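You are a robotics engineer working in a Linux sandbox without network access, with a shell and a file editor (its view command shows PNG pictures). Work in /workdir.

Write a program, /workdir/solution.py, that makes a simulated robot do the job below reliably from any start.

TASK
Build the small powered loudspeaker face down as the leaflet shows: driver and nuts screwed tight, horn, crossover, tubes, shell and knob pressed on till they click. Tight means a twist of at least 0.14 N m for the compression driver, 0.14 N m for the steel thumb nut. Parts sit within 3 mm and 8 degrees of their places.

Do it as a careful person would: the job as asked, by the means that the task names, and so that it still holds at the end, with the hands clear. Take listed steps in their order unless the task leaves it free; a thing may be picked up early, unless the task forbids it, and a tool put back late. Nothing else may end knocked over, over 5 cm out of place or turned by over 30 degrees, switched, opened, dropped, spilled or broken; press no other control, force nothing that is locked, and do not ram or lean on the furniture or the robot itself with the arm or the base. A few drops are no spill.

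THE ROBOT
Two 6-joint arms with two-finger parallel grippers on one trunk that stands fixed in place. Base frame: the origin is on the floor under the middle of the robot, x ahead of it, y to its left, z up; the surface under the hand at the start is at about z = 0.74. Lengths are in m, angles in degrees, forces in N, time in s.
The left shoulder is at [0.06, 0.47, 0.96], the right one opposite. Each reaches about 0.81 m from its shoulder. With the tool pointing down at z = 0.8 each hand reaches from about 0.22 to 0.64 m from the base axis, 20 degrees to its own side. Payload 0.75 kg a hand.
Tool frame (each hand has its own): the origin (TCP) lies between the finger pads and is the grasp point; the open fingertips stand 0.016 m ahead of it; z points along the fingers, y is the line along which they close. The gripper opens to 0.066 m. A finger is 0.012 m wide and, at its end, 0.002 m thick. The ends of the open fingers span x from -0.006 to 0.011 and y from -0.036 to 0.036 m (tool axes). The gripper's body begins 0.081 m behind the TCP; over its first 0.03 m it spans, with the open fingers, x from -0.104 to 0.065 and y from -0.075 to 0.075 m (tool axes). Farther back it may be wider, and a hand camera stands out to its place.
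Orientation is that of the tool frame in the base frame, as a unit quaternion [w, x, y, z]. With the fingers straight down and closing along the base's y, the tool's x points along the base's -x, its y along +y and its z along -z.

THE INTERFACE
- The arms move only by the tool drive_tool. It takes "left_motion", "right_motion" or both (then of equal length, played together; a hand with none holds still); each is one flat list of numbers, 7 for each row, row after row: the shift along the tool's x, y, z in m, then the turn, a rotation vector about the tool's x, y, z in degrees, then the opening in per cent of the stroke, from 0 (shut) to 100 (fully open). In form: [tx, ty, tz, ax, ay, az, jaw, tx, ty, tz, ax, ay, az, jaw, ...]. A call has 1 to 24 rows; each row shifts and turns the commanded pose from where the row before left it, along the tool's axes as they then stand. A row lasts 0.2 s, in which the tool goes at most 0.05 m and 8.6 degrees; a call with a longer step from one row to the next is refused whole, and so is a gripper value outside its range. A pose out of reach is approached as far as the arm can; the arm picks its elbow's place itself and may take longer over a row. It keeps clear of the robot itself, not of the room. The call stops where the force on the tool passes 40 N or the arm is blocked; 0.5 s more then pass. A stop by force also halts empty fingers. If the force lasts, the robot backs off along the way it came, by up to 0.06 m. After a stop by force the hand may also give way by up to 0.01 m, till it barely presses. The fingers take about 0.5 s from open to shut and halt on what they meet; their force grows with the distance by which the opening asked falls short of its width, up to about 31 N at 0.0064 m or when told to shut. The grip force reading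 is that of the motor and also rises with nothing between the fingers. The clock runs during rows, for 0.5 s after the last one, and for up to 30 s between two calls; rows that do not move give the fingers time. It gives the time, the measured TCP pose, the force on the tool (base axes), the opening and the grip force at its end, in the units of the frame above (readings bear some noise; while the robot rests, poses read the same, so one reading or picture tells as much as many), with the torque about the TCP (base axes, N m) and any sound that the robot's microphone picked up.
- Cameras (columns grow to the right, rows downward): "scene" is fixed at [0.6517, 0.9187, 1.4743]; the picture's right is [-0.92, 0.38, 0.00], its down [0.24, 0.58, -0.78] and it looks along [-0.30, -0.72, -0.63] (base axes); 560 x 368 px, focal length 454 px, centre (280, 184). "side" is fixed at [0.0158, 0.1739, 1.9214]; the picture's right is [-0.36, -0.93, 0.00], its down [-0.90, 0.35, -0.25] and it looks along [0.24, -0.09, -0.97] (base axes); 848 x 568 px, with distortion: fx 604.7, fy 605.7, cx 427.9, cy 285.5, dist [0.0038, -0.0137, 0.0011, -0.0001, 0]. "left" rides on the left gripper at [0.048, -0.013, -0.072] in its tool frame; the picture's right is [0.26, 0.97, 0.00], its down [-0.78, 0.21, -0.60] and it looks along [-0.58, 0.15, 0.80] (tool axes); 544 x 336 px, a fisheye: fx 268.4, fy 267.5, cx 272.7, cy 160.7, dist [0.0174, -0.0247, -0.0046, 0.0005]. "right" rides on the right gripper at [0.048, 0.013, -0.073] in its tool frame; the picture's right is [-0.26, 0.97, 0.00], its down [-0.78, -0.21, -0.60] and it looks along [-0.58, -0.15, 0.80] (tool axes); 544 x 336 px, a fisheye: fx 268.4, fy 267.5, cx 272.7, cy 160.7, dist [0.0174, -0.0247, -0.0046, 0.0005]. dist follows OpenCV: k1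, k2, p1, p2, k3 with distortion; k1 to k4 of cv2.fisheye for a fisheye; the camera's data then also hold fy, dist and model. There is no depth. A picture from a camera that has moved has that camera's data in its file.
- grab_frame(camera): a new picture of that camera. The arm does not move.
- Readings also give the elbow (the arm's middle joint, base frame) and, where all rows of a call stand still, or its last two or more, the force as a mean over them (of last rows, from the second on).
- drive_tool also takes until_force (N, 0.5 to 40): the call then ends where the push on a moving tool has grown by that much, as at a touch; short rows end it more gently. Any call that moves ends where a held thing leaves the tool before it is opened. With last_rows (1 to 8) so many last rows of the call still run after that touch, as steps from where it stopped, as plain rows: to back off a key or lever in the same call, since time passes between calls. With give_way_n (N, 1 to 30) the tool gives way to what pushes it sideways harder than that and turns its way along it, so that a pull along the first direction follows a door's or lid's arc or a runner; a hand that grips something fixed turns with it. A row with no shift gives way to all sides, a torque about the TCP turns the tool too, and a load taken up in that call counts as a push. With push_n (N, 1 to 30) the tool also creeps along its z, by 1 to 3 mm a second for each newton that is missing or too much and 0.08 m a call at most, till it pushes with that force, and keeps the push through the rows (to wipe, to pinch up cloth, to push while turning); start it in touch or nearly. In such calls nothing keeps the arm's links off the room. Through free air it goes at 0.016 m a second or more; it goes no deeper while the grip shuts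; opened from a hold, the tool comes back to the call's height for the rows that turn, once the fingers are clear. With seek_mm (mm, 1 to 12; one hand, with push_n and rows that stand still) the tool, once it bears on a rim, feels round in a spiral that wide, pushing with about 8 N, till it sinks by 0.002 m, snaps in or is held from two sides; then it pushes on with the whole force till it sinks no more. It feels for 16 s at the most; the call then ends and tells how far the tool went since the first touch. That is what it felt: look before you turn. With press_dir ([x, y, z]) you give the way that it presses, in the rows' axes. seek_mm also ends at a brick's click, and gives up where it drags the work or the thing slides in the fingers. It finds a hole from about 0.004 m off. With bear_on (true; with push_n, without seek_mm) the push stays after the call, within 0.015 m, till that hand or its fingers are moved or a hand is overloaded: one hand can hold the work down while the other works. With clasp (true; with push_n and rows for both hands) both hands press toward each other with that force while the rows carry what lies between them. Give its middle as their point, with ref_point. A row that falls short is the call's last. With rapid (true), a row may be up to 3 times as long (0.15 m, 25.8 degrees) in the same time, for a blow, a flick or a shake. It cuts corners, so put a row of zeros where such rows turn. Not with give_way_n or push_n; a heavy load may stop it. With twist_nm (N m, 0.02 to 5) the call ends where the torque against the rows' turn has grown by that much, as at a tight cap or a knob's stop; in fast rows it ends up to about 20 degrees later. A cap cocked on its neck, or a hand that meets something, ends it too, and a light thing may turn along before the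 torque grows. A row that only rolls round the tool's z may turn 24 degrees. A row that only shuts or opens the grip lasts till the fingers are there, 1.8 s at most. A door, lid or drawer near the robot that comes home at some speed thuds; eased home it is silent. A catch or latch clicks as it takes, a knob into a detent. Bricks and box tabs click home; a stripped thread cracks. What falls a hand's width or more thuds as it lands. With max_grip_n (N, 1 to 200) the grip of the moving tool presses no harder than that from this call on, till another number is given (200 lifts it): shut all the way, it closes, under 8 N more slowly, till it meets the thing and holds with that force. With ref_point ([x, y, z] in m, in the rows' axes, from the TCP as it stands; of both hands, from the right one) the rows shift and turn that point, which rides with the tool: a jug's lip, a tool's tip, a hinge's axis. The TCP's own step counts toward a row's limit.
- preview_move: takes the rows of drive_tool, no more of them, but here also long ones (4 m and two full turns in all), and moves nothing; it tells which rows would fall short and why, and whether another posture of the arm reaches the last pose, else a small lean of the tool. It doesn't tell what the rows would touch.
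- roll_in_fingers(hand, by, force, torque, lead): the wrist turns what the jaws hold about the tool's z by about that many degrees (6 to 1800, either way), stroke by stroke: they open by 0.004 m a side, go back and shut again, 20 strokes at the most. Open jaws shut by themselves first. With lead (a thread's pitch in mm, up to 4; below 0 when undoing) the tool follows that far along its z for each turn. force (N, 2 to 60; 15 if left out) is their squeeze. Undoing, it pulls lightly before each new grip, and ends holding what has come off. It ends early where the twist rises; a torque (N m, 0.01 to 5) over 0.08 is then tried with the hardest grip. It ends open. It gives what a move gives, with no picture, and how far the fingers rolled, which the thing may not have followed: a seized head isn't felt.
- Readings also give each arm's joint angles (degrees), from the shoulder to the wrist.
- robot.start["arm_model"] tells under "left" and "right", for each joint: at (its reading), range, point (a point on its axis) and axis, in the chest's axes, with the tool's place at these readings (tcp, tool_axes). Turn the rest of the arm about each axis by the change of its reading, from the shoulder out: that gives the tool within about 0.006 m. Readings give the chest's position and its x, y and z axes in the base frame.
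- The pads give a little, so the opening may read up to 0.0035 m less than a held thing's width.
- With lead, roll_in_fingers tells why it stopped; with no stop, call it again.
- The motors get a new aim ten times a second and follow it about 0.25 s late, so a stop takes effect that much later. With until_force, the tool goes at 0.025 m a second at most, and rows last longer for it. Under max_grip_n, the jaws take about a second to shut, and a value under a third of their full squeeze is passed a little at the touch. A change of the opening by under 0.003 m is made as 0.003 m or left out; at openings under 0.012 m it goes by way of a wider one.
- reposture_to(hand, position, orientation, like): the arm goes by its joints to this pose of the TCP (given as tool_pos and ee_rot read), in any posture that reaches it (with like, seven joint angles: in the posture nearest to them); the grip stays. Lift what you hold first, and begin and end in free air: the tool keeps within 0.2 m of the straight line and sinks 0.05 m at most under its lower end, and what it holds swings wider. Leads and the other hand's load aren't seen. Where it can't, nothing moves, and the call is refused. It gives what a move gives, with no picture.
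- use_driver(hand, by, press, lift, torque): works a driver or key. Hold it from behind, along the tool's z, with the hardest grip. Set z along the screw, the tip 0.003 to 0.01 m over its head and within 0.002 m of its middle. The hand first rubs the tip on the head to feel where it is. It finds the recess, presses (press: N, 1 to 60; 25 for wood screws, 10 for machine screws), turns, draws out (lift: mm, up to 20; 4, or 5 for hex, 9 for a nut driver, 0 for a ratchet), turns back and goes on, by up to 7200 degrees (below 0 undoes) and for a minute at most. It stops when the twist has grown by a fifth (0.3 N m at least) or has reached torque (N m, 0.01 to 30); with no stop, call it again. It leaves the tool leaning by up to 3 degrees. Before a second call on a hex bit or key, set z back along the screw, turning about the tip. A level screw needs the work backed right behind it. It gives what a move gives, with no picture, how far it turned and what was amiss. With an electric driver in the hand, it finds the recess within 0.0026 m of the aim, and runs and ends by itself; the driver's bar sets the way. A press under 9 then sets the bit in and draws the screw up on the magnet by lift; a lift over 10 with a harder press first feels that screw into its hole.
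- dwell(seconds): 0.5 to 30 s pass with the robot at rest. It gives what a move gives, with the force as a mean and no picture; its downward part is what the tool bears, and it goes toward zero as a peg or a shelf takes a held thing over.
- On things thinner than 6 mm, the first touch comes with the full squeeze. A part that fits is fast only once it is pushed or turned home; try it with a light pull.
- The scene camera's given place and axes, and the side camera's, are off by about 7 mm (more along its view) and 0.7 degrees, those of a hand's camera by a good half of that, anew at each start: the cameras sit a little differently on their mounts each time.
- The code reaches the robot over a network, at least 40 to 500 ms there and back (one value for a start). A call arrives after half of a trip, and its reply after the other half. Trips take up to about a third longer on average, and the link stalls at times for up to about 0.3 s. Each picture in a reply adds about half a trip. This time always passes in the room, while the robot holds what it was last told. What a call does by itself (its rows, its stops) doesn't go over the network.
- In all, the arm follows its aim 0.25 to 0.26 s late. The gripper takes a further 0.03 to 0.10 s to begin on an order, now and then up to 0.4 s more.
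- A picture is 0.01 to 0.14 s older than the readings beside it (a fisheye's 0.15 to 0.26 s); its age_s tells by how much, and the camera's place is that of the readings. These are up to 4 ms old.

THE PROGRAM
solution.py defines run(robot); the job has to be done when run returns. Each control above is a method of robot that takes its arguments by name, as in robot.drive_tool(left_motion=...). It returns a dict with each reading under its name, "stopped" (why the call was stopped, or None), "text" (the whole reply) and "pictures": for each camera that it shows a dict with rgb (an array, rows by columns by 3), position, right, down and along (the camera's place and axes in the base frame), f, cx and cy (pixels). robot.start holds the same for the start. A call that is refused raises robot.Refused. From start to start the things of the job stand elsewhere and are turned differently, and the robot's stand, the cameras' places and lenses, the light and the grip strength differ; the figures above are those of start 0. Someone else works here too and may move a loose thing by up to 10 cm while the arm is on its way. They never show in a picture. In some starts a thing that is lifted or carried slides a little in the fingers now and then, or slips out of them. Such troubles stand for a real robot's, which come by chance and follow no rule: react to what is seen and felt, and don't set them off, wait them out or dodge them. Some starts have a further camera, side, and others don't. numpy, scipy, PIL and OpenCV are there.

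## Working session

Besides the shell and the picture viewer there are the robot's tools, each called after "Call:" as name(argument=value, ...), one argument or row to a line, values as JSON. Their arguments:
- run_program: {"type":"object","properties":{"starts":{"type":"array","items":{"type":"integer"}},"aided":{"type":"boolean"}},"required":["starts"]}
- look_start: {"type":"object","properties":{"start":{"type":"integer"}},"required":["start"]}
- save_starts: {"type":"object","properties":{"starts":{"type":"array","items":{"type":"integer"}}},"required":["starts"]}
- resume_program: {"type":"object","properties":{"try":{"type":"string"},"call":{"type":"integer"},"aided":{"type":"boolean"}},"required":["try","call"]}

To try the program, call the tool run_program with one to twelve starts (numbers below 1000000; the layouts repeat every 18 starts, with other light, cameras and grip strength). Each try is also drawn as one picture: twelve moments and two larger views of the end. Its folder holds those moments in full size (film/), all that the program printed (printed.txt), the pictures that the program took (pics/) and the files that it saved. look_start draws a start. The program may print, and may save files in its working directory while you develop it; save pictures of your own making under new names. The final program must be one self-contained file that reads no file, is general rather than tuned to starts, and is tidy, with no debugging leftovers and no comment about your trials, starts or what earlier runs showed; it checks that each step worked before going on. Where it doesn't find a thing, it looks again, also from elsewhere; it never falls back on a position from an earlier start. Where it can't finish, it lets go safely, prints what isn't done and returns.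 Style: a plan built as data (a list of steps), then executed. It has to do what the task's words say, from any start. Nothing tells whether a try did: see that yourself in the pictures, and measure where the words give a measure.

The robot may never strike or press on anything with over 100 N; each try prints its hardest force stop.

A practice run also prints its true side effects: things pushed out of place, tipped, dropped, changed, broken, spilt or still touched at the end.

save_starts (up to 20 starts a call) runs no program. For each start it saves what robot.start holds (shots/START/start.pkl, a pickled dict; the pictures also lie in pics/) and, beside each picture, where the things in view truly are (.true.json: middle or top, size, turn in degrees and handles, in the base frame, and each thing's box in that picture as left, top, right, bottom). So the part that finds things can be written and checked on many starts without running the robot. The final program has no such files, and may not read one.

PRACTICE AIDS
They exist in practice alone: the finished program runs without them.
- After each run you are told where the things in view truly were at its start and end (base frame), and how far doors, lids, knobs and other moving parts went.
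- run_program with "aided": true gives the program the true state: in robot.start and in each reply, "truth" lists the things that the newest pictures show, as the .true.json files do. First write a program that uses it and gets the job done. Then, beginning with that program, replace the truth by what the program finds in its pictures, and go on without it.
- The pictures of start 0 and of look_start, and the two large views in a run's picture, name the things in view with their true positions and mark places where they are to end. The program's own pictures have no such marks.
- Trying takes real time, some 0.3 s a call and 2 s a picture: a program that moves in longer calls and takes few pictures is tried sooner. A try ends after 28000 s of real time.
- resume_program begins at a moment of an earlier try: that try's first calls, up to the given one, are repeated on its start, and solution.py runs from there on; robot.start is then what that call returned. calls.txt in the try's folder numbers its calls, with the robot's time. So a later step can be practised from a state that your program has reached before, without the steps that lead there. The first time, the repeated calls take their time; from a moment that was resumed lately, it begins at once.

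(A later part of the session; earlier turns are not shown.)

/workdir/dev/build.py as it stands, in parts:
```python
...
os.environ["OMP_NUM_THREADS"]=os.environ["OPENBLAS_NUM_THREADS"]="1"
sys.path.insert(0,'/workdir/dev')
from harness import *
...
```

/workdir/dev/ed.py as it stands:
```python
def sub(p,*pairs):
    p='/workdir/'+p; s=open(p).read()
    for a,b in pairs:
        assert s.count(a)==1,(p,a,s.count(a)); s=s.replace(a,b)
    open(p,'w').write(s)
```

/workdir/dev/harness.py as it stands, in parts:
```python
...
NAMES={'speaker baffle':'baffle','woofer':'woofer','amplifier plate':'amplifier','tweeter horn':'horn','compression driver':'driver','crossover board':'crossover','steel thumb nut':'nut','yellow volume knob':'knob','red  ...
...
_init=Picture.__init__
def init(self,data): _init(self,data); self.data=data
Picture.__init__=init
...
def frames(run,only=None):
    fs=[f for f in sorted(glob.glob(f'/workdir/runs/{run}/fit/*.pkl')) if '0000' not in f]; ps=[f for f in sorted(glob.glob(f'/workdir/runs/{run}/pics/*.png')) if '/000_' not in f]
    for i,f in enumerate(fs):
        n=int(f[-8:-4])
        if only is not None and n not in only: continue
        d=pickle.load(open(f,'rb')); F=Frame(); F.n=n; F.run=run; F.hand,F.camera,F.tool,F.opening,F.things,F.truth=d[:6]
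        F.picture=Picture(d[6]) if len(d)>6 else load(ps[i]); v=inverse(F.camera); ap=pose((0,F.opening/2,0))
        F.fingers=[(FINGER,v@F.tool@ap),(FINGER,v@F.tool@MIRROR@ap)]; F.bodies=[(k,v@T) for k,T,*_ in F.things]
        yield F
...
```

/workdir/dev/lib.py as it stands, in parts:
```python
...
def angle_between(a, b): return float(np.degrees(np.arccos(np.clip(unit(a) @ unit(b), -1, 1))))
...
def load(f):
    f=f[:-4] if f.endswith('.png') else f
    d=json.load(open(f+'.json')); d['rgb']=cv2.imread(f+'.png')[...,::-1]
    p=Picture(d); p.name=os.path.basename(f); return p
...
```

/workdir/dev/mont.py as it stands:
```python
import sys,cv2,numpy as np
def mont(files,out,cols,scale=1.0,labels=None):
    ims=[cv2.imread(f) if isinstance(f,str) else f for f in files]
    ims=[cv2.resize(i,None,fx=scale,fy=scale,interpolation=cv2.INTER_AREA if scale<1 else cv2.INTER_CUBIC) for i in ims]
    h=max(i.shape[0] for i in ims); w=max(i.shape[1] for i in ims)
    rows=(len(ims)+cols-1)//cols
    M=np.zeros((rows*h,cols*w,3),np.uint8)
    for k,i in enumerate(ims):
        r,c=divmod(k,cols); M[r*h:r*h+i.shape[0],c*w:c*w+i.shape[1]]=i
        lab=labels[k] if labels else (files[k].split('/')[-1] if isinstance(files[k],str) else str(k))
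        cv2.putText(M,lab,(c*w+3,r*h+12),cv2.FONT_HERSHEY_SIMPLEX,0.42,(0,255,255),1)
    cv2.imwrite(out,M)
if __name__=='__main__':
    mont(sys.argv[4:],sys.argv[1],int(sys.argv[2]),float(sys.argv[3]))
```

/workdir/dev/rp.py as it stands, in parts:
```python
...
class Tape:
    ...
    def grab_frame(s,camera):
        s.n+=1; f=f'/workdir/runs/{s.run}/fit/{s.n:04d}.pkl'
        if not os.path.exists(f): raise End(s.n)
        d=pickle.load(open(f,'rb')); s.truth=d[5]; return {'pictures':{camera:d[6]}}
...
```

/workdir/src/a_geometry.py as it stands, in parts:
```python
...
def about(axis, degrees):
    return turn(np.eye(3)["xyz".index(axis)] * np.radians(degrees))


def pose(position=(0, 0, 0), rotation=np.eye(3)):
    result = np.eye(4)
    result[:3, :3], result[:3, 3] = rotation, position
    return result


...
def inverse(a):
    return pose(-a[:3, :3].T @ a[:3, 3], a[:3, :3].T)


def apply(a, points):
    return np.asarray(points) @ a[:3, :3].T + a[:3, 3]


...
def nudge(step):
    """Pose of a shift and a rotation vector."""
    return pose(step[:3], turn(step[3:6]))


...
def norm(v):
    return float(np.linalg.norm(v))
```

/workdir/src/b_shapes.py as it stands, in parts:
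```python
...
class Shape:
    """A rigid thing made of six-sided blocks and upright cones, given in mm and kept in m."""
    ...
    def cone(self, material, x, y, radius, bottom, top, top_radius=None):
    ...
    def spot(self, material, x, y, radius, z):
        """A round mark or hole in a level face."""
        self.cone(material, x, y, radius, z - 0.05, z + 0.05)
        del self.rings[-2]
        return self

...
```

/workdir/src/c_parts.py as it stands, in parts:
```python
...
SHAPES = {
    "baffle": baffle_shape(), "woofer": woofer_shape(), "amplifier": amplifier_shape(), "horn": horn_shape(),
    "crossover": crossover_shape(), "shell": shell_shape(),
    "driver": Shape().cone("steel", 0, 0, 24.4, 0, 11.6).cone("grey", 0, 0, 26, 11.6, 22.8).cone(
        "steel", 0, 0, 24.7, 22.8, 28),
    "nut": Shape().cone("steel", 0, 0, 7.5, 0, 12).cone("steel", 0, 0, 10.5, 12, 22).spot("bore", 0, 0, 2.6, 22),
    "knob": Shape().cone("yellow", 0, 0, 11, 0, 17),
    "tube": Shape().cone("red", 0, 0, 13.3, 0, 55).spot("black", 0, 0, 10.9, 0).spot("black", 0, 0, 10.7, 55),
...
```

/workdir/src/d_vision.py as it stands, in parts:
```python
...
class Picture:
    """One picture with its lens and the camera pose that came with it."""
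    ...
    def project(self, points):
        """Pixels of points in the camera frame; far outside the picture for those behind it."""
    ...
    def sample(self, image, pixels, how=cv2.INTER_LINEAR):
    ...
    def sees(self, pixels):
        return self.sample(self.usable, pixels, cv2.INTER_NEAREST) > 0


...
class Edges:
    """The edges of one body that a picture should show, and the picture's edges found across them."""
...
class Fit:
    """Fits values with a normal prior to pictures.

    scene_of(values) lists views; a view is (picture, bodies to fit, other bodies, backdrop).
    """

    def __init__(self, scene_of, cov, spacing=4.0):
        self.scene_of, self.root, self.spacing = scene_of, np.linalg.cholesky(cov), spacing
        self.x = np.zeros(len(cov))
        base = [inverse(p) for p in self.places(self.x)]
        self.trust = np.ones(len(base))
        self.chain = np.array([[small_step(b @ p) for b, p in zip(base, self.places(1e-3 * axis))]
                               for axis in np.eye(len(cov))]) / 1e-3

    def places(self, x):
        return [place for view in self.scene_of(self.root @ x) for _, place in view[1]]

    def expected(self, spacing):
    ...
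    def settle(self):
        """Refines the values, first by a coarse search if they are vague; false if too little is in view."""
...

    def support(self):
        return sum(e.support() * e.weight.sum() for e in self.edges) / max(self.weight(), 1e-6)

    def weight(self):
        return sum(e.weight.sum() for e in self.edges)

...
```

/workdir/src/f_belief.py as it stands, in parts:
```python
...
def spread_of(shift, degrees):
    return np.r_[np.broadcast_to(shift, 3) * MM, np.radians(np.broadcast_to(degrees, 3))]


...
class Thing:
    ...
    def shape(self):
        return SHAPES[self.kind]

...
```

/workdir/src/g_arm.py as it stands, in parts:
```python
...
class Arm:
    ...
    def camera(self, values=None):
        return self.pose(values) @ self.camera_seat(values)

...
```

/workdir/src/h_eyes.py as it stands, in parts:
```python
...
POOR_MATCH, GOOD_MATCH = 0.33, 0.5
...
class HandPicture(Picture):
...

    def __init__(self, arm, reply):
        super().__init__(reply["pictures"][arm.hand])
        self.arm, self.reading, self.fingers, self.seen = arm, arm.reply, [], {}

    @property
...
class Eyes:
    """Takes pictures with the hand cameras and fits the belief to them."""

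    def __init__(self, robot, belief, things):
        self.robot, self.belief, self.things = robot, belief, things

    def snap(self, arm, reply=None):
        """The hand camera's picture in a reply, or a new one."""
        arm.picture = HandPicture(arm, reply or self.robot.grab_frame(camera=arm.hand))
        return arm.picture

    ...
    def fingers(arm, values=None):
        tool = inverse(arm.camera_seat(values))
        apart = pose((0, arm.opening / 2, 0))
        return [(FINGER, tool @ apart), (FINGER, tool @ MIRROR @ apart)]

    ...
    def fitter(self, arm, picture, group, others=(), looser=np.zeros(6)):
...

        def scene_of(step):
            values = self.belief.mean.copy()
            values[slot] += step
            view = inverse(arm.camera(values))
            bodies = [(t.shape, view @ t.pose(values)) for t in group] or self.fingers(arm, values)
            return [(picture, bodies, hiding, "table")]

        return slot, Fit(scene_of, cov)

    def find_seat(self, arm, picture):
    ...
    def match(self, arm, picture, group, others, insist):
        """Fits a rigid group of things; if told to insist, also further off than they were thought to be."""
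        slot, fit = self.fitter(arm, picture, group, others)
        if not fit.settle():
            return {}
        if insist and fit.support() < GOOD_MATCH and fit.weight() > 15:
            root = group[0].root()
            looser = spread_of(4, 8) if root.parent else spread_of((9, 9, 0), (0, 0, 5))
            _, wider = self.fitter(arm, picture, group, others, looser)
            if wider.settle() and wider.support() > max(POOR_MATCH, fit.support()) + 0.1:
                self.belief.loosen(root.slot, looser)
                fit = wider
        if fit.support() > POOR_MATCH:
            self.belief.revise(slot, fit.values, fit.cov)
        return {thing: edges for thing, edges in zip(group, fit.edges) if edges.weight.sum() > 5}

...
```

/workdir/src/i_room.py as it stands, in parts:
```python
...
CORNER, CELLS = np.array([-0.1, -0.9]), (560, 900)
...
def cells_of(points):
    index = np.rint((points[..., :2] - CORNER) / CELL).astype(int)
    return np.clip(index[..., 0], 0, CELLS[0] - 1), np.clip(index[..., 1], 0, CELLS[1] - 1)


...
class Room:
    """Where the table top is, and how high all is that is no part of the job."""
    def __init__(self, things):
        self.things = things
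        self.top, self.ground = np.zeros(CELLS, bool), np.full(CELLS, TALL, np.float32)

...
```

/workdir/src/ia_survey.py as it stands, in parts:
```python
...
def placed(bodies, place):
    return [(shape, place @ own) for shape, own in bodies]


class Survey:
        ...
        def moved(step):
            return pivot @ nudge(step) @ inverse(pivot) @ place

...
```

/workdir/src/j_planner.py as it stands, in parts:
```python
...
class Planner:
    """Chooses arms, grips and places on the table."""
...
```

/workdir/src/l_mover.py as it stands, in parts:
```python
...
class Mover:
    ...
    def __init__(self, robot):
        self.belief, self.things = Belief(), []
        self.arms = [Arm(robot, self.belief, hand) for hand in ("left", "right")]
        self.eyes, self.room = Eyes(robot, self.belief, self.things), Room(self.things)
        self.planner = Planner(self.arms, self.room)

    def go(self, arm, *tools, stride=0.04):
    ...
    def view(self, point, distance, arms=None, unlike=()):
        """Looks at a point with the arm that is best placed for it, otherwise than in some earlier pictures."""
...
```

```bash
cd /workdir && n=$(grep -n "^fit amplifier" runs/023_start60/log.txt | head -1 | cut -d: -f1); tail -n +$n runs/023_start60/log.txt | grep -v drive_tool | python3 -c "
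import sys,re
for l in sys.stdin:
    l=l.rstrip()
    if 'look' in l[:14]: l=' '.join(re.findall(r'^\s*#\d+|\w+:[\d.]+/\d+\[[^\]]*\]',l)[:4])
    print(l.strip()[:150])
" | awk 'NR<28 || /entered|TROUBLE|seat|carry|found|struck|INJ/' | head -70
```

```text
fit amplifier plate
carry Leg(right amplifier tilt 8 from (633.9,-334.2,740.3) yaw 102.7 tilt 0.2 to (357.4,-47.0,841.8) yaw -91.9 tilt 0.1 cost 1.5 last=True)
#878 ampl:0.84/270[2,1,1,1d]
#880 ampl:0.80/329[2,1,1,1d]
#884 ampl:0.84/367[1,1,1,1d tilt 0/0]
seat right amplifier plate (0.0,0.0,82.0) yaw 0.0 tilt 0.0
#887 ampl:0.74/368[-1,-1,1,-0d tilt 0/0] shel:0.73/144[-1,-0,-0,-0d] nut:0.77/16[-3,1,-0]
#889 ampl:0.73/367[-1,-1,0,0d tilt 0/1] shel:0.68/121[-1,-1,-0,-0d] nut:0.84/12[-3,1,-0]
#891 ampl:0.73/368[-1,-0,-0,0d tilt 1/1] shel:0.53/128[-1,-1,-0,-0d]
aligned? [ 1.4 -1.6 17.6 -0.5 -0.2  0.1]
#893 ampl:0.73/367[-1,-0,0,0d tilt 1/0] shel:0.65/154[-1,-1,-0,-0d] nut:0.80/14[-3,1,-0]
#895 ampl:0.81/367[-1,0,1,1d tilt 0/0] shel:0.53/128[2,-0,-0,-0d]
aligned? [ 0.2 -2.9 17.4  0.   0.2 -0.4]
#897 ampl:0.73/367[-1,-1,1,-0d tilt 0/1] shel:0.71/119[2,-1,-0,-0d] nut:0.83/12[-3,1,-0]
#899 ampl:0.72/367[-2,-0,-0,-0d tilt 0/0] shel:0.68/109[2,-1,-0,-0d] nut:0.80/7[-3,1,-0]
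aligned? [-0.1 -0.9 21.7  0.3 -0.   0.1]
#902 ampl:0.75/367[-1,-0,0,1d tilt 0/0] shel:0.56/122[4,-1,-0,-0d]
entered? [-1.  -2.3 16.7  0.2  0.1 -0.1]
#905 ampl:0.73/366[-1,0,-1,1d tilt 0/0] shel:0.65/123[4,-2,-0,0d] nut:0.70/6[-3,1,-0]
#907 ampl:0.72/366[-1,-1,0,-0d tilt 0/1] shel:0.70/149[4,-2,-0,0d] nut:0.83/12[-3,1,-0]
#909 ampl:0.74/366[-1,-1,0,-0d tilt 0/1] shel:0.57/126[8,-2,-0,-0d]
aligned? [ 0.5 -2.7 17.2 -0.1 -0.3 -0.1]
#911 ampl:0.73/366[-1,-1,1,0d tilt 0/0] shel:0.77/120[7,-2,-0,-0d] nut:0.87/12[-3,1,-0]
#913 ampl:0.73/366[-1,-1,1,0d tilt 0/0] shel:0.58/128[8,-2,-0,-0d]
aligned? [ 0.5 -1.  17.8  0.1 -0.3  0.2]
#916 ampl:0.76/366[-2,-1,-0,-0d tilt 1/1] shel:0.59/124[9,-1,-0,-0d]
entered? [-0.4 -1.4 16.6 -0.6  0.1  0.1]
entered? [-0.4 -3.3 16.6  0.  -0.  -0.1]
entered? [ 0.2 -0.1 15.8 -4.1 -0.1  0.1]
entered? [-0.3 -0.4 16.2 -1.2  0.  -0. ]
entered? [-0.7 -1.  16.5 -0.2  0.1  0. ]
TROUBLE amplifier plate the amplifier does not go in
carry Leg(right amplifier tilt 0 from (382.6,-360.1,740.0) yaw 150.0 tilt 0.0 to (369.7,-46.5,841.7) yaw -92.4 tilt 0.4 cost 0.5 last=True)
seat right amplifier plate (0.0,0.0,82.0) yaw 0.0 tilt 0.0
entered? [-0.7  0.6 17.1 -0.1  0.3  0.1]
entered? [-0.7 -0.3 17.2  0.2  0.4 -0. ]
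entered? [-0.8  0.9 16.9 -0.6  0.5 -0. ]
entered? [-2.   1.4 17.1  0.2  0.4  0. ]
entered? [-1.4  5.9 17.5  0.8  0.2  0.4]
entered? [ 2.1 -0.5  7.9 -0.3 -1.6 -0.4]
carry Leg(left nut tilt 8 from (305.1,164.0,740.1) yaw -0.0 tilt 0.0 to (361.5,31.1,856.2) yaw -92.3 tilt 0.3 cost 0.5 last=True)
seat left first plate nut (-77.0,0.0,97.0) yaw 0.0 tilt 0.0
entered? [ 0.6 -0.5  6.3 -0.2 -0.3  0.4]
carry Leg(left nut tilt 32 from (285.5,214.0,740.0) yaw -0.0 tilt 0.0 to (354.0,-121.0,857.3) yaw -61.5 tilt 0.3 cost 4.2 last=True)
seat left second plate nut (77.0,0.0,97.0) yaw 30.0 tilt 0.0
entered? [ 0.1 -0.6  5.4 -0.3  0.1 -0.6]
carry Leg(right knob tilt 0 from (509.5,-283.4,739.7) yaw -15.0 tilt 0.0 to (380.7,-81.7,859.1) yaw -77.2 tilt 0.1 cost 0.1 last=True)
seat right volume knob (36.3,26.3,16.3) yaw 15.0 tilt 0.0
entered? [ 0.2 -0.5  0.9 -0.4 -0.3  0.4]
```

```bash
cd /workdir && python3 dev/mont.py view/m.png 2 0.75 runs/023_start60/fit/0887_right.jpg runs/023_start60/fit/0895_right.jpg runs/023_start60/fit/0902_right.jpg runs/023_start60/fit/0913_right.jpg;  n=$(grep -n "^fit amplifier" runs/023_start60/log.txt | tail -1 | cut -d: -f1); tail -n +$n runs/023_start60/log.txt | grep -o "shel:[^ ]*\|entered" | head -60 | tr '\n' ' '
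```

```text
shel:0.75/74[11,-0,-0,-0d] shel:0.95/136[11,-0,-0,-0d] shel:0.59/199[11,-0,-0,-0d] shel:0.60/195[10,0,-0,-0d] entered shel:0.61/202[10,-1,-0,-0d] shel:0.95/132[10,-0,-0,-0d] shel:0.61/197[10,-0,-0,-0d] shel:0.95/134[10,-0,-0,-0d] shel:0.60/196[10,-0,-0,-0d] shel:0.58/195[10,-0,-0,-0d] entered shel:0.61/202[11,0,-0,-0d] shel:0.96/136[11,0,-0,-0d] shel:0.60/195[11,-0,-0,-0d] shel:0.59/193[10,0,-0,-0d] entered shel:0.69/202[9,0,-0,-0d] shel:0.88/137[9,0,-0,-0d] shel:0.61/197[9,0,-0,-0d] shel:0.95/131[9,0,-0,-0d] shel:0.59/194[8,0,-0,-0d] shel:0.59/191[8,-0,-0,-0d] entered shel:0.84/152[6,0,-0,-0d] shel:0.96/131[6,0,-0,-0d] shel:0.58/196[6,0,-0,-0d] shel:0.98/132[6,0,-0,-0d] shel:0.59/193[6,0,-0,-0d] shel:0.92/144[1,0,-0,-0d] entered shel:0.94/124[1,1,-0,-0d] shel:0.96/135[1,0,-0,-0d] shel:0.95/192[0,0,-0,-0d] shel:0.97/132[0,0,-0,-0d] shel:0.95/192[0,0,-0,-0d] shel:0.96/133[0,0,-0,-0d] shel:0.96/194[-0,0,-0,-0d] shel:0.91/240[-0,1,-0,-0d] entered shel:0.84/262[-0,0,-0,-0d] shel:0.65/84[-1,0,0,0d] shel:0.93/44[-1,0,0,0d] shel:0.88/24[-0,0,0,0d] shel:0.80/204[-0,-0,0,-0d] shel:0.79/248[-0,-0,0,-0d] shel:0.79/239[-0,-0,0,-0d] shel:0.80/237[-0,1,0,-0d] entered shel:0.89/228[-0,0,0,-0d] shel:0.65/152[-1,0,0,-0d] shel:0.65/164[-1,0,-0,-0d] shel:0.52/178[-1,0,-0,-0d] shel:0.55/169[-1,1,-0,0d] shel:0.53/172[-1,1,-0,0d] shel:0.54/176[-1,1,-0,-0d] shel:0.53/174[-2,0,-0,-0d] shel:0.53/172[-2,0,-0,-0d] shel:0.55/172[-2,0,-0,-0d] shel:0.51/221[-1,0,-0,0d] 
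```

View /workdir/view/m.png

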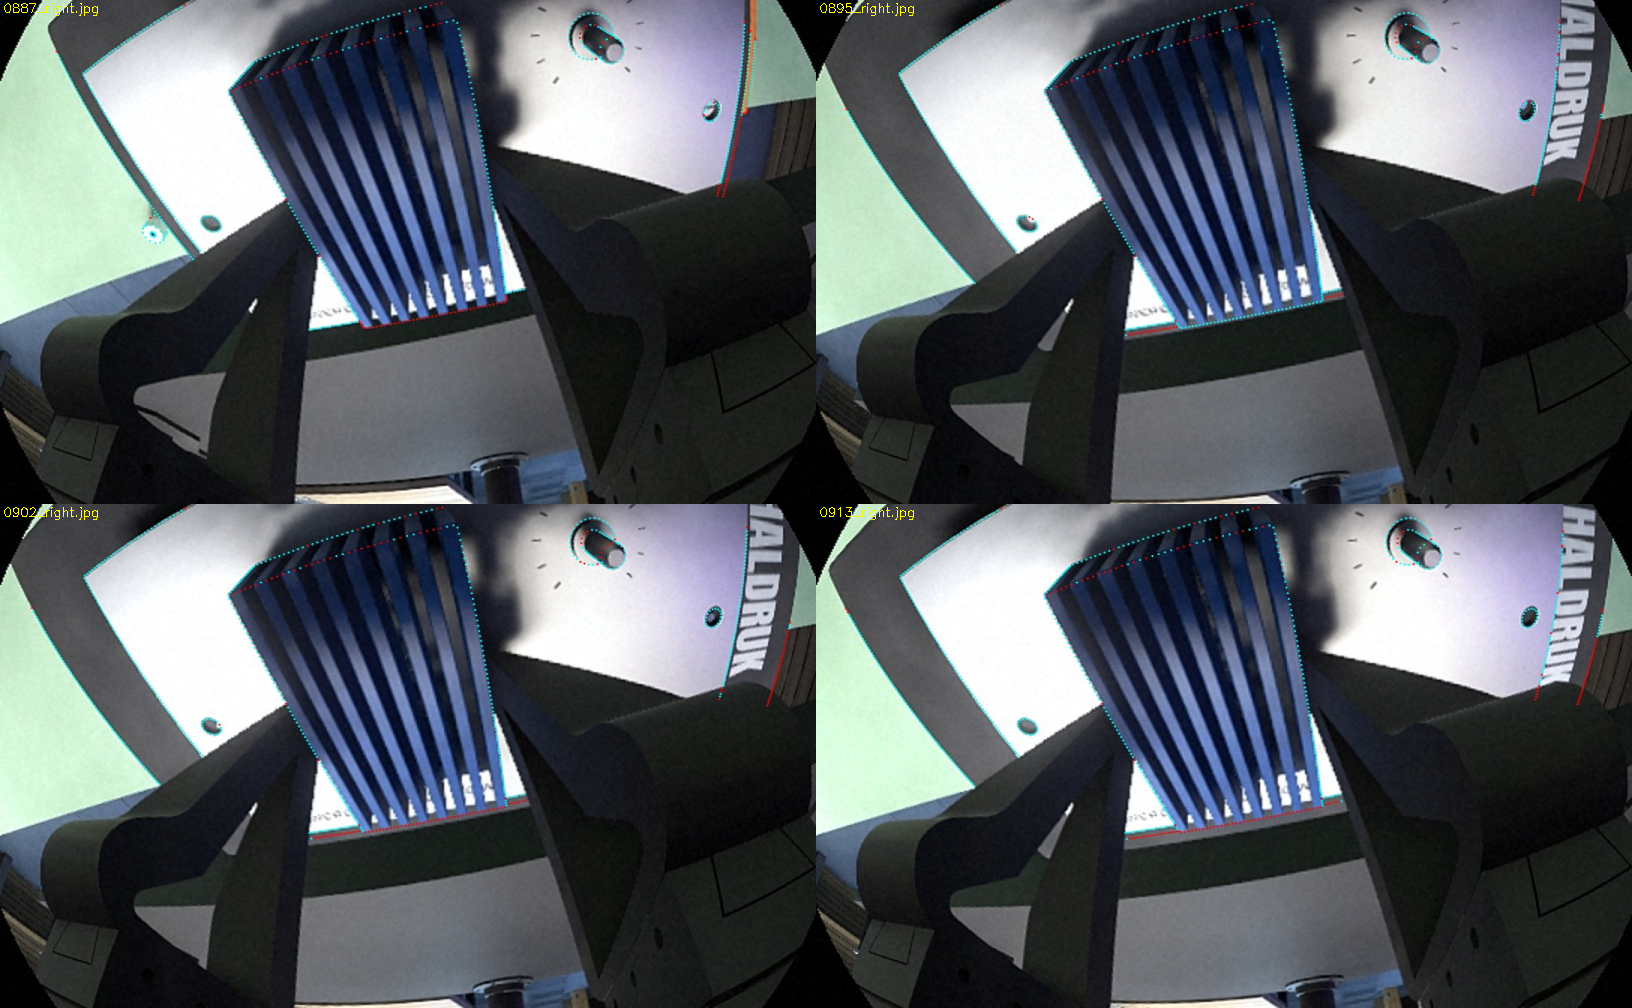

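```bash
cd /workdir && for r in runs/01[49]_* runs/02[0-3]_*; do [ -f $r/log.txt ] && awk -v R=$(basename $r) '/INJECTED/{inj=NR} /drive_tool/{match($0,/pos=\[[^]]*\]/); p=substr($0,RSTART,RLENGTH); if($0~/STOP|heard/) ex=substr($0,index($0,"g="),110)} /^carry|^seat|^lay|^drag|^screw/{ph=$1" "$2} /TROUBLE/{ if(NR-inj>6||!inj) print R": "substr($0,9)" | "ph" "p ($0~/slipped/?" "ex:"")}' $r/log.txt; done | cut -c1-230 | awk -F'|' '{k=$1} k!=last{print} {last=k}' | head -70
```

```text
019_start18: first woofer nut a nut is missing | seat right pos=[0.3284, 0.101, 0.863]
019_start18: second woofer nut the fingers did not close on the nut | screw second pos=[0.4024, 0.1089, 0.7897]
019_start19: first woofer nut a nut is missing | seat right pos=[0.3575, 0.0762, 0.868]
019_start20: first woofer nut there is no way to bring the nut | seat right pos=[0.3398, 0.1017, 0.8572]
019_start20: first woofer nut a nut is missing | seat right pos=[0.5651, -0.3332, 0.9119]
019_start20: first woofer nut there is no way to bring the nut | seat right pos=[0.7505, -0.4657, 0.8092]
019_start21: first woofer nut a nut is missing | seat right pos=[0.394, 0.0728, 0.8648]
021_start19: first port tube the tube is not where it was | drag Leg(right pos=[0.2583, -0.0321, 0.8392]
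021_start19: second port tube the tube does not click | seat right pos=[0.3104, -0.0767, 0.8725]
021_start21: first port tube the tube does not click | seat right pos=[0.4981, -0.0625, 0.8765]
021_start21: first port tube the fingers did not close on the tube | carry Leg(right pos=[0.5716, -0.3575, 0.8061]
021_start21: first port tube the fingers did not close on the nut | carry Leg(right pos=[0.3773, -0.0706, 0.8537]
021_start21: first port tube there is no way to bring the tube | lay right pos=[0.3844, -0.2649, 0.7985]
021_start22: woofer the arm was stopped: stopped in row 3 (right hand): the arm was blocked; the commanded pose is now the measured one | seat right pos=[0.3431, 0.1642, 0.8266]
021_start24: rear shell the shell slipped out of the fingers | seat left pos=[0.4241, 0.526, 0.9491] g=23.8 STOP stopped in row 5 (left hand): the held thing left the tool; the commanded pose is now the measured
021_start25: volume knob the knob is not where it was | carry Leg(right pos=[0.3295, -0.166, 0.8293]
021_start25: volume knob there is no way to bring the knob | carry Leg(right pos=[0.3986, -0.1605, 0.8676]
022_start21: first port tube the tube does not click | seat left pos=[0.5007, -0.0457, 0.8872]
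022_start21: second port tube the tube does not click | seat right pos=[0.3802, -0.0863, 0.8785]
022_start25: first port tube the tube does not click | seat right pos=[0.4391, -0.0559, 0.8761]
022_start25: first plate nut the nut is not where it was | screw first pos=[0.3854, 0.1345, 0.951]
022_start25: second plate nut the hand has no room to turn the nut | drag Leg(left pos=[0.4043, 0.1353, 0.9367]
022_start26: first port tube the tube does not click | seat right pos=[0.4501, -0.0713, 0.8744]
022_start26: second port tube the tube does not click | seat right pos=[0.3213, -0.0743, 0.873]
022_start28: first port tube the tube does not click | seat right pos=[0.4969, -0.0505, 0.8776]
022_start28: second port tube the tube does not click | seat right pos=[0.3821, -0.0902, 0.874]
022_start29: woofer the woofer is not where it was | carry Leg(right pos=[0.4756, -0.2039, 0.8454]
022_start29: first port tube the tube does not click | seat right pos=[0.4552, -0.0736, 0.878]
022_start30: woofer the horn slipped out of the fingers | lay right pos=[0.3278, -0.442, 0.8367] g=24.8 STOP stopped in row 24 (right hand): the held thing left the tool; the commanded pose is now the measur
022_start30: woofer the woofer is not where it was | carry Leg(right pos=[0.4558, -0.4403, 0.8611]
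022_start30: second woofer nut the nut slipped out of the fingers | seat right pos=[0.3021, 0.0371, 0.8694] g=25.9 STOP stopped in row 6 (right hand): the held thing left the tool; the commanded pose is now the measure
022_start30: first port tube the tube does not click | seat right pos=[0.4898, -0.1914, 0.8723]
022_start30: second plate nut the nut is not where it was | carry Leg(left pos=[0.6558, 0.239, 0.8203]
022_start30: second plate nut there is no way to bring the nut | carry Leg(left pos=[0.6305, 0.2268, 0.8298]
022_start30: second plate nut the fingers did not close on the nut | carry Leg(left pos=[0.709, 0.2386, 0.7615]
022_start30: second plate nut there is no way to bring the nut | carry Leg(left pos=[0.6652, 0.2943, 0.8202]
022_start31: woofer the woofer is not where it was | carry Leg(right pos=[0.6364, -0.3812, 0.8599]
022_start31: crossover there is no way to bring the crossover | lay right pos=[0.2474, -0.0753, 0.8148]
022_start32: crossover the crossover does not click | seat right pos=[0.4037, -0.0115, 0.8407]
022_start33: first port tube the tube does not click | seat right pos=[0.4029, -0.169, 0.8725]
022_start34: first woofer nut the nut is not where it was | carry Leg(left pos=[0.3874, 0.2281, 0.7956]
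022_start34: first port tube the tube does not click | seat right pos=[0.4539, -0.0556, 0.874]
022_start34: second port tube the tube does not click | seat right pos=[0.3286, -0.0734, 0.8727]
022_start34: first plate nut the nut slipped out of the fingers | seat left pos=[0.3979, 0.2075, 0.8981] g=26.4 STOP stopped in row 6 (left hand): the held thing left the tool; the commanded pose is now the measured
022_start34: first plate nut the nut is not where it was | carry Leg(left pos=[0.4331, 0.3592, 0.7801]
023_start54: second port tube the tube slipped out of the fingers | seat right pos=[0.2867, -0.1263, 0.8286] g=23.2 STOP stopped in row 4 (right hand): the held thing left the tool; the commanded pose is now the measure
023_start54: second plate nut a nut is missing | screw first pos=[0.3426, 0.1455, 0.927]
023_start54: second plate nut the nut is not where it was | carry Leg(right pos=[0.3211, 0.0104, 0.9471]
023_start54: second plate nut the fingers did not close on the nut | carry Leg(right pos=[0.332, 0.0187, 0.8757]
023_start54: second plate nut the nut is not where it was | drag Leg(right pos=[0.336, 0.0241, 0.9063]
023_start54: second plate nut the fingers did not close on the nut | drag Leg(left pos=[0.3401, 0.0392, 0.8776]
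023_start54: second plate nut the nut is not where it was | carry Leg(right pos=[0.2872, 0.0261, 0.9186]
023_start55: first port tube the tube does not click | seat right pos=[0.4425, -0.0746, 0.8754]
023_start55: volume knob the knob does not go in | seat right pos=[0.3969, -0.0046, 0.8957]
023_start55: volume knob the knob is not where it was | carry Leg(right pos=[0.473, -0.2135, 0.8288]
023_start55: volume knob the knob does not go in | seat right pos=[0.4011, -0.0078, 0.8939]
023_start56: second port tube a tube is missing | seat left pos=[0.5641, -0.3338, 0.9137]
023_start57: woofer the tube is not where it was | carry Leg(left pos=[0.3475, 0.0308, 0.7923]
023_start57: first port tube the tube does not click | seat left pos=[0.5002, -0.0474, 0.8797]
023_start57: first port tube the tube is not where it was | seat left pos=[0.5061, -0.0343, 0.7874]
023_start57: first port tube there is no place to set the tube down | seat left pos=[0.5071, -0.0315, 0.817]
023_start59: woofer the knob is not where it was | carry Leg(right pos=[0.4787, -0.1237, 0.8336]
023_start59: woofer the woofer does not go in | seat right pos=[0.4347, -0.0395, 0.832]
023_start59: woofer the woofer is not where it was | carry Leg(right pos=[0.6023, -0.4613, 0.8583]
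023_start59: woofer a woofer is missing | carry Leg(right pos=[0.4723, -0.4142, 0.8506]
023_start59: rear shell the baffle is not to be seen | seat left pos=[0.338, 0.1408, 0.8436]
023_start59: rear shell the shell is not where it was | carry Leg(right pos=[0.4101, -0.1483, 0.8962]
023_start59: rear shell a shell is missing | carry Leg(right pos=[0.5701, -0.3239, 0.9214]
023_start59: rear shell the baffle is not to be seen | carry Leg(right pos=[0.5683, -0.324, 0.9212]
023_start60: second woofer nut the hand has no room to turn the nut | drag Leg(right pos=[0.2677, -0.048, 0.8241]
```

```bash
cd /workdir && cp -r src old/src_ctx8a && sed -n 1,58p src/d_vision.py; cat dev/ed.py dev/lib.py | head -50; grep -n "backdrop\|\"table\"" src/*.py dev/*.py | cut -c1-160
```

```text
# ---------------------------------------------------------------- pictures

class Picture:
    """One picture with its lens and the camera pose that came with it."""

    def __init__(self, data):
        self.rgb = np.asarray(data["rgb"], np.uint8)
        self.smooth = cv2.GaussianBlur(self.rgb.astype(np.float32), (0, 0), 0.6)
        self.height, self.width = self.rgb.shape[:2]
        self.focal = np.array([data["f"], data.get("fy", data["f"])])
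        self.centre = np.array([data["cx"], data["cy"]]) - 0.5
        self.fisheye = data.get("model") == "fisheye"
        self.dist = np.r_[data.get("dist", np.zeros(5))]
        u, _, vt = np.linalg.svd(np.c_[data["right"], data["down"], data["along"]])
        self.read = pose(data["position"], u @ vt)
        self.pose = self.read
        self.usable = np.ones((self.height, self.width), np.uint8)
        if self.fisheye:
            rows, columns = np.indices(self.usable.shape)
            self.usable[np.hypot(columns - self.centre[0], rows - self.centre[1]) > 0.5 * self.width - 4] = 0
        self.usable[:2] = self.usable[-2:] = self.usable[:, :2] = self.usable[:, -2:] = 0

    def bend(self, r):
        """Distorted radius of the angle (fisheye) or tangent (other lenses) r."""
        k, s = self.dist, r * r
        return r * (1 + s * (k[0] + s * (k[1] + (s * (k[2] + s * k[3]) if self.fisheye else 0))))

    def project(self, points):
        """Pixels of points in the camera frame; far outside the picture for those behind it."""
        side = np.maximum(np.hypot(points[..., 0], points[..., 1]), 1e-9)
        angle = np.arctan2(side, points[..., 2])
        limit = 1.3 if self.fisheye else 0.9
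        radius = self.bend(np.minimum(angle, limit) if self.fisheye else np.tan(np.minimum(angle, limit)))
        radius = radius + np.maximum(angle - limit, 0)
        return points[..., :2] * (radius / side)[..., None] * self.focal + self.centre

    def rays(self, pixels):
        flat = (np.asarray(pixels, float) - self.centre) / self.focal
        radius = np.maximum(np.linalg.norm(flat, axis=-1), 1e-9)
        r = np.minimum(radius, 1.3)
        for _ in range(5):
            r = np.minimum(r * radius / self.bend(r), 1.3)
        angle = r if self.fisheye else np.arctan(r)
        return np.concatenate([flat * (np.sin(angle) / radius)[..., None], np.cos(angle)[..., None]], -1)

    def sample(self, image, pixels, how=cv2.INTER_LINEAR):
        grid = np.asarray(pixels, np.float32)
        if grid.size == 0:
            return np.zeros(grid.shape[:-1] + image.shape[2:], image.dtype)
        flat = grid.reshape(-1, 2)
        flat = np.pad(flat, ((0, -len(flat) % 512), (0, 0))).reshape(-1, 512, 2)
        values = cv2.remap(image, flat, None, how, borderMode=cv2.BORDER_CONSTANT)
        return values.reshape(-1, *image.shape[2:])[:grid.size // 2].reshape(grid.shape[:-1] + image.shape[2:])

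    def sees(self, pixels):
        return self.sample(self.usable, pixels, cv2.INTER_NEAREST) > 0


def sub(p,*pairs):
    p='/workdir/'+p; s=open(p).read()
    for a,b in pairs:
        assert s.count(a)==1,(p,a,s.count(a)); s=s.replace(a,b)
    open(p,'w').write(s)
"""dev loader: executes the src modules in one namespace"""
import glob,json,pickle,sys,time,os
for _f in sorted(glob.glob('/workdir/src/*.py')):
    exec(compile(open(_f).read(),_f,'exec'),globals())
cv2.setNumThreads(1)
def angle_between(a, b): return float(np.degrees(np.arccos(np.clip(unit(a) @ unit(b), -1, 1))))
from mont import mont
np.set_printoptions(suppress=True,precision=3,linewidth=200)
def load(f):
    f=f[:-4] if f.endswith('.png') else f
    d=json.load(open(f+'.json')); d['rgb']=cv2.imread(f+'.png')[...,::-1]
    p=Picture(d); p.name=os.path.basename(f); return p
def draw(pic,edges,scale=2,crop=None,matches=False):
    im=cv2.resize(pic.rgb.astype(np.uint8)[...,::-1],None,fx=scale,fy=scale,interpolation=cv2.INTER_CUBIC)
    for e in edges:
        ok=(e.scores*np.exp(-.5*e.offsets**2)).max(1)>0.3 if hasattr(e,'scores') and len(e) else np.ones(len(e),bool)
        for p,o in zip(e.pixels,ok):
            cv2.circle(im,tuple(np.rint(((p+.5)*scale-.5)*8).astype(int)),6,(255,255,0) if o else (0,0,255),-1,cv2.LINE_AA,3)
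    if crop is not None: im=im[max(0,int(crop[1]*scale)):int(crop[3]*scale),max(0,int(crop[0]*scale)):int(crop[2]*scale)]
    return im
def ortho(pic,place,z,x0,x1,y0,y1,res):
    """view of plane z (mm) of a body; place = body in camera; x right, y up"""
    X,Y=np.meshgrid(np.arange(x0,x1,res),np.arange(y1,y0,-res))
    P=np.stack([X,Y,0*X+z],-1)*MM
    im=pic.sample(pic.rgb,pic.project(apply(place,P)),cv2.INTER_CUBIC).clip(0,255).astype(np.uint8)[...,::-1].copy()
    st=10 if res<1 else 50
    for x in range(int(np.ceil(x0/st))*st,int(x1),st):
        for y in range(int(np.ceil(y0/st))*st,int(y1),st):
            cv2.circle(im,(int((x-x0)/res),int((y1-y)/res)),2 if x%50==0 and y%50==0 else 1,(0,0,255) if x%50==0 and y%50==0 else (255,255,0),-1)
    return im
def shots(run):
    """pictures of a run (needs log.pkl) with the last readings before each"""
    log=pickle.load(open(f'/workdir/runs/{run}/log.pkl','rb'))
    files=sorted(f for f in glob.glob(f'/workdir/runs/{run}/pics/*.png') if '/000_' not in f)
    out=[];last=log[0][2]
    for n,kw,r in log[1:]:
        if 'left_tool_pos' in r: last=r
        if n=='grab_frame':
            p=load(files[len(out)]); p.hand=kw['camera']; p.reply=last; p.truth=r.get('truth'); out.append(p)
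    return out,log
from scipy.spatial import cKDTree
def _outline(shape,eye,spacing,ref):
    """outline of shape with the sample counts of ref"""
    key=round(np.log(spacing)*4); spacing=np.exp(key/4); parts=[]
    def line(a,b,a0,b0):
src/b_shapes.py:5:    "table": (150, 195, 155), "wood": (185, 145, 85), "black": (38, 38, 38), "white": (205, 205, 200),
src/d_vision.py:72:    def __init__(self, picture, shape, place, others=(), spacing=3.0, backdrop="table"):
src/d_vision.py:86:        material = np.where(np.isfinite(depth), material, MATERIALS.index(backdrop))
src/d_vision.py:147:    scene_of(values) lists views; a view is (picture, bodies to fit, other bodies, backdrop).
src/d_vision.py:162:        return [Edges(picture, *body, [*bodies[:i], *bodies[i + 1:], *others], spacing, backdrop)
src/d_vision.py:163:                for picture, bodies, others, backdrop in self.scene_of(self.root @ self.x)
src/h_eyes.py:62:            return [(picture, bodies, hiding, "table")]
src/ia_survey.py:5:    "table": (0, 0, 0.04, 0.04), "neutral": (0.16, 0.14, 0.06, 0.06), "wood": (0.37, -0.21, 0.07, 0.07),
src/ia_survey.py:141:            fit = Fit(lambda step: [(picture, placed(bodies, inverse(picture.pose) @ moved(step)), others, "table")],
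```

```bash
cd /workdir && cat > /tmp/e1.py <<'EOF'
import sys; sys.path.insert(0,'/workdir/dev')
from ed import sub
sub('src/d_vision.py',
('''    """One picture with its lens and the camera pose that came with it."""

    def __init__(self, data):
        self.rgb = np.asarray(data["rgb"], np.uint8)
''','''    """One picture of a room, with its lens and the camera pose that came with it."""

    def __init__(self, data, room=None):
        self.rgb, self.room = np.asarray(data["rgb"], np.uint8), room
'''),
('''        return self.sample(self.usable, pixels, cv2.INTER_NEAREST) > 0
''','''        return self.sample(self.usable, pixels, cv2.INTER_NEAREST) > 0

    def backdrop(self, rays):
        """The material that rays end on when they miss all things."""
        eye, rays = self.pose[:3, 3], rays @ self.pose[:3, :3].T
        on_table = self.room.top[cells_of(eye + rays * (TABLE - eye[2]) / np.minimum(rays[:, 2:], -1e-3))]
        return np.where(on_table, MATERIALS.index("table"), MATERIALS.index("unknown"))
'''),
('others=(), spacing=3.0, backdrop="table"):','others=(), spacing=3.0):'),
('material, MATERIALS.index(backdrop))','material, picture.backdrop(rays).reshape(3, -1))'),
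('''    """Fits values with a normal prior to pictures.

    scene_of(values) lists views; a view is (picture, bodies to fit, other bodies, backdrop).
    """

    def __init__(self, scene_of, cov, spacing=4.0):
        self.scene_of, self.root, self.spacing = scene_of, np.linalg.cholesky(cov), spacing
        self.x = np.zeros(len(cov))
''','''    """Fits values with a normal prior to a picture of the bodies that they place, and of others that stay."""

    def __init__(self, picture, bodies_of, others, cov, spacing=4.0):
        self.picture, self.bodies_of, self.others, self.spacing = picture, bodies_of, others, spacing
        self.root, self.x = np.linalg.cholesky(cov), np.zeros(len(cov))
'''),
('''        return [place for view in self.scene_of(self.root @ x) for _, place in view[1]]
''','''        return [place for _, place in self.bodies_of(self.root @ x)]
'''),
('''        return [Edges(picture, *body, [*bodies[:i], *bodies[i + 1:], *others], spacing, backdrop)
                for picture, bodies, others, backdrop in self.scene_of(self.root @ self.x)
                for i, body in enumerate(bodies)]
''','''        bodies = self.bodies_of(self.root @ self.x)
        return [Edges(self.picture, *body, [*bodies[:i], *bodies[i + 1:], *self.others], spacing)
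                for i, body in enumerate(bodies)]
'''),
('''    def support(self):
        return sum(e.support() * e.weight.sum() for e in self.edges) / max(self.weight(), 1e-6)
''','''    def found(self):
        return sum(e.support() * e.weight.sum() for e in self.edges)

    def support(self):
        return self.found() / max(self.weight(), 1e-6)
'''))
sub('src/h_eyes.py',
('''    def __init__(self, arm, reply):
        super().__init__(reply["pictures"][arm.hand])
        self.arm, self.reading, self.fingers, self.seen = arm, arm.reply, [], {}
''','''    def __init__(self, arm, reply, room):
        super().__init__(reply["pictures"][arm.hand], room)
        self.arm, self.reading, self.pose, self.fingers, self.seen = arm, arm.reply, arm.camera(), [], {}
'''),
('''    def __init__(self, robot, belief, things):
        self.robot, self.belief, self.things = robot, belief, things
''','''    def __init__(self, robot, belief, room):
        self.robot, self.belief, self.room, self.things = robot, belief, room, room.things
'''),
('self.robot.grab_frame(camera=arm.hand))','self.robot.grab_frame(camera=arm.hand), self.room)'),
('''        def scene_of(step):''','''        def bodies_of(step):'''),
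('''            bodies = [(t.shape, view @ t.pose(values)) for t in group] or self.fingers(arm, values)
            return [(picture, bodies, hiding, "table")]

        return slot, Fit(scene_of, cov)
''','''            return [(t.shape, view @ t.pose(values)) for t in group] or self.fingers(arm, values)

        return slot, Fit(picture, bodies_of, hiding, cov)
'''),
('''            if wider.settle() and wider.support() > max(POOR_MATCH, fit.support()) + 0.1:
''','''            least = max(POOR_MATCH, fit.support()) + 0.1
            if wider.settle() and wider.support() > least and wider.found() > 1.25 * fit.found():
'''))
sub('src/ia_survey.py',
('''            fit = Fit(lambda step: [(picture, placed(bodies, inverse(picture.pose) @ moved(step)), others, "table")],
''','''            fit = Fit(picture, lambda step: placed(bodies, inverse(picture.pose) @ moved(step)), others,
'''))
sub('src/i_room.py',('self.top, self.ground = np.zeros(CELLS, bool),','self.top, self.ground = np.ones(CELLS, bool),'))
sub('src/l_mover.py',
('''        self.eyes, self.room = Eyes(robot, self.belief, self.things), Room(self.things)
        self.planner = Planner(self.arms, self.room)
''','''        self.room = Room(self.things)
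        self.eyes, self.planner = Eyes(robot, self.belief, self.room), Planner(self.arms, self.room)
'''))
sub('src/c_parts.py',('Shape().cone("yellow", 0, 0, 11, 0, 17),','Shape().cone("yellow", 0, 0, 11, 0, 17).spot("bore", 0, 0, 3.3, 0),'))
sub('dev/harness.py',('def init(self,data): _init(self,data); self.data=data','def init(self,data,room=None): _init(self,data,room or Room([])); self.data=data'),
("F.picture=Picture(d[6]) if len(d)>6 else load(ps[i]);","F.picture=Picture(d[6]) if len(d)>6 else load(ps[i]); F.picture.pose=F.camera;"))
EOF
python3 /tmp/e1.py && cat > /tmp/fl.py <<'EOF'
import sys; sys.path.insert(0,'/workdir/dev')
from harness import *
def excess(F,shape,place,others):
    pivot=pose(apply(place,shape.corners.mean(0)))
    fit=Fit(F.picture,lambda s:[(shape,inverse(F.camera)@pivot@nudge(s)@inverse(pivot)@place)],others,np.diag(spread_of((1.5,1.5,1),(1,1,4))**2),2.0)
    return fit.found()-.5*fit.weight() if fit.settle() else 0
res={}
rng=np.random.default_rng(0)
for run in sys.argv[1:]:
    for F in frames(run):
        for i,(k,T,held,par) in enumerate(F.things):
            if k not in('nut','knob','driver') or par: continue
            sh=SHAPES[k]; c=apply(T,sh.corners.mean(0)); p=apply(inverse(F.camera),c[None])
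            if not .12<norm(p)<.26 or not F.picture.sees(F.picture.project(p))[0]: continue
            us=[u for u in F.truth if NAMES.get(u['name'])==k and norm(c-u['centre'])<.008]
            if not us: continue
            tt=us[0]['tilt']; et=angle_between(T[:3,2],UP)
            if tt<20 and et<20 and rng.random()>(.1 if k=='nut' else .25): continue
            others=F.fingers+[(SHAPES[kk],P) for j,(kk,P) in enumerate(F.bodies) if j!=i]
            a=excess(F,sh,T,others); b=excess(F,sh,T@pose((0,0,sh.corners[:,2].max()),about('y',180)),others)
            key=(k,int(round(tt/90)*90),int(round(et/90)*90))
            res.setdefault(key,[]).append((run[-2:],F.n,round(a-b,1)))
for k,v in sorted(res.items()):
    d=np.array([x[2] for x in v]); print(k,len(v),'pct',np.percentile(d,[0,10,50,90,100]).round(1), v[:14] if k[1:]!=(0,0) else '')
EOF
time python3 /tmp/fl.py 023_start55 023_start62 023_start67 023_start61 023_start54 2>&1 | cut -c1-420
```

```text
('driver', 0, 0) 9 pct [29.7 31.5 49.3 59.  59.2] 
('driver', 90, 90) 3 pct [32.6 33.  34.5 45.1 47.7] [('67', 482, np.float64(47.7)), ('67', 484, np.float64(32.6)), ('67', 486, np.float64(34.5))]
('driver', 180, 180) 4 pct [-13.6  -1.1  56.1  91.9  95.2] [('67', 464, np.float64(-13.6)), ('67', 466, np.float64(28.0)), ('67', 468, np.float64(84.2)), ('67', 470, np.float64(95.2))]
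('knob', 0, 0) 50 pct [ 0.   0.   6.3  9.3 11. ] 
('knob', 0, 90) 1 pct [2.8 2.8 2.8 2.8 2.8] [('62', 1374, np.float64(2.8))]
('knob', 0, 180) 7 pct [-7.9 -7.5 -5.1  0.   0. ] [('62', 1406, np.float64(-6.4)), ('62', 1408, np.float64(-7.2)), ('62', 1414, np.float64(-5.0)), ('62', 1486, np.float64(-5.1)), ('62', 1526, 0), ('62', 1531, 0), ('62', 1653, np.float64(-7.9))]
('knob', 90, 90) 3 pct [-6.8 -6.1 -3.2 -2.1 -1.8] [('62', 1667, np.float64(-6.8)), ('62', 1670, np.float64(-3.2)), ('62', 1672, np.float64(-1.8))]
('knob', 180, 0) 41 pct [-10.6  -8.6  -5.7  -4.1  -3. ] [('55', 1274, np.float64(-5.4)), ('55', 1277, np.float64(-3.6)), ('55', 1279, np.float64(-4.0)), ('55', 1281, np.float64(-4.2)), ('55', 1367, np.float64(-4.9)), ('55', 1369, np.float64(-5.0)), ('55', 1371, np.float64(-8.1)), ('55', 1373, np.float64(-7.5)), ('55', 1460, np.float64(-9.8)), ('55', 1466, np.float64(-4.5)), ('55', 1468, np.float64(-6.7)), ('55', 1470
('nut', 0, 0) 46 pct [-4.2  0.  18.6 32.7 45.9] 
('nut', 90, 0) 6 pct [-2.1 -2.   0.1  1.6  1.9] [('61', 781, np.float64(1.1)), ('61', 783, np.float64(1.9)), ('61', 811, np.float64(-1.0)), ('61', 813, np.float64(1.4)), ('61', 841, np.float64(-2.1)), ('61', 843, np.float64(-1.9))]
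('nut', 90, 90) 5 pct [11.2 11.6 13.1 18.1 19.3] [('54', 238, np.float64(16.3)), ('54', 240, np.float64(11.2)), ('54', 243, np.float64(12.2)), ('54', 245, np.float64(13.1)), ('54', 262, np.float64(19.3))]
real	0m20.972s
user	0m15.813s
sys	0m4.094s
```

```bash
cd /workdir && sed -n '1005,1062p' runs/023_start61/log.txt | grep "candidate\|found\|struck" | cut -c1-120; grep -o "#78[13] look.*" runs/023_start61/log.txt | cut -c1-200; cat > /tmp/v.py <<'EOF'
import sys; sys.path.insert(0,'/workdir/dev')
from harness import *
ims=[]
for F in frames('023_start61',range(770,785)):
    for u in F.truth:
        if 'nut' in u['name'] and u['tilt']>45:
            p=apply(inverse(F.camera),np.array(u['centre'])[None]); x,y=F.picture.project(p)[0].astype(int); print(F.n,u['centre'],u['yaw'],u['tilt'],round(norm(p),2))
            if 30<x<510 and 30<y<300: ims.append(cv2.resize(F.picture.rgb[y-30:y+30,x-30:x+30,::-1],None,fx=3,fy=3,interpolation=cv2.INTER_CUBIC))
cv2.imwrite('/workdir/view/m.png',np.hstack(ims))
EOF
python3 /tmp/v.py
```

```text
  candidate nut 0.64 0.46 (432.8,275.1,750.5) yaw 121.2 tilt 90.0
  candidate nut 0.63 0.45 (426.9,285.0,762.0) yaw 0.0 tilt 180.0
  candidate nut 0.75 0.47 (425.8,284.5,740.0) yaw -0.0 tilt 0.0
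found nut (425.8,284.5,740.0) yaw -0.0 tilt 0.0
struck off nut [np.float64(0.39812246733188217), np.float64(0.4043812394167311)]
  candidate nut 0.71 0.54 (434.4,275.9,750.5) yaw 123.7 tilt 90.0
  candidate nut 0.69 0.45 (428.0,286.1,762.0) yaw 90.0 tilt 180.0
  candidate nut 0.81 0.47 (427.0,284.6,740.0) yaw -0.0 tilt 0.0
found nut (427.0,284.6,740.0) yaw -0.0 tilt 0.0
#781 look left 0.2s shel:0.54/772[2,0,0,-0d] baff:0.84/166[3,-1,-0,0d] woof:0.82/149[3,-1,-1,-0d] nut:0.69/6[3,-1,-0] nut:0.40/20[4,1,1] nut:0.89/7[3,-0,0]
#783 look left 0.2s shel:0.58/430[2,1,0,-0d] baff:0.88/144[3,-1,-0,0d] woof:0.82/119[3,-1,-1,-0d] nut:0.40/26[4,1,1]
775 [0.422, 0.284, 0.75] 42.0 90 0.27
777 [0.422, 0.284, 0.75] 42.0 90 0.21
779 [0.422, 0.284, 0.75] 42.0 90 0.22
781 [0.422, 0.284, 0.75] 42.0 90 0.21
783 [0.422, 0.284, 0.75] 42.0 90 0.19
```

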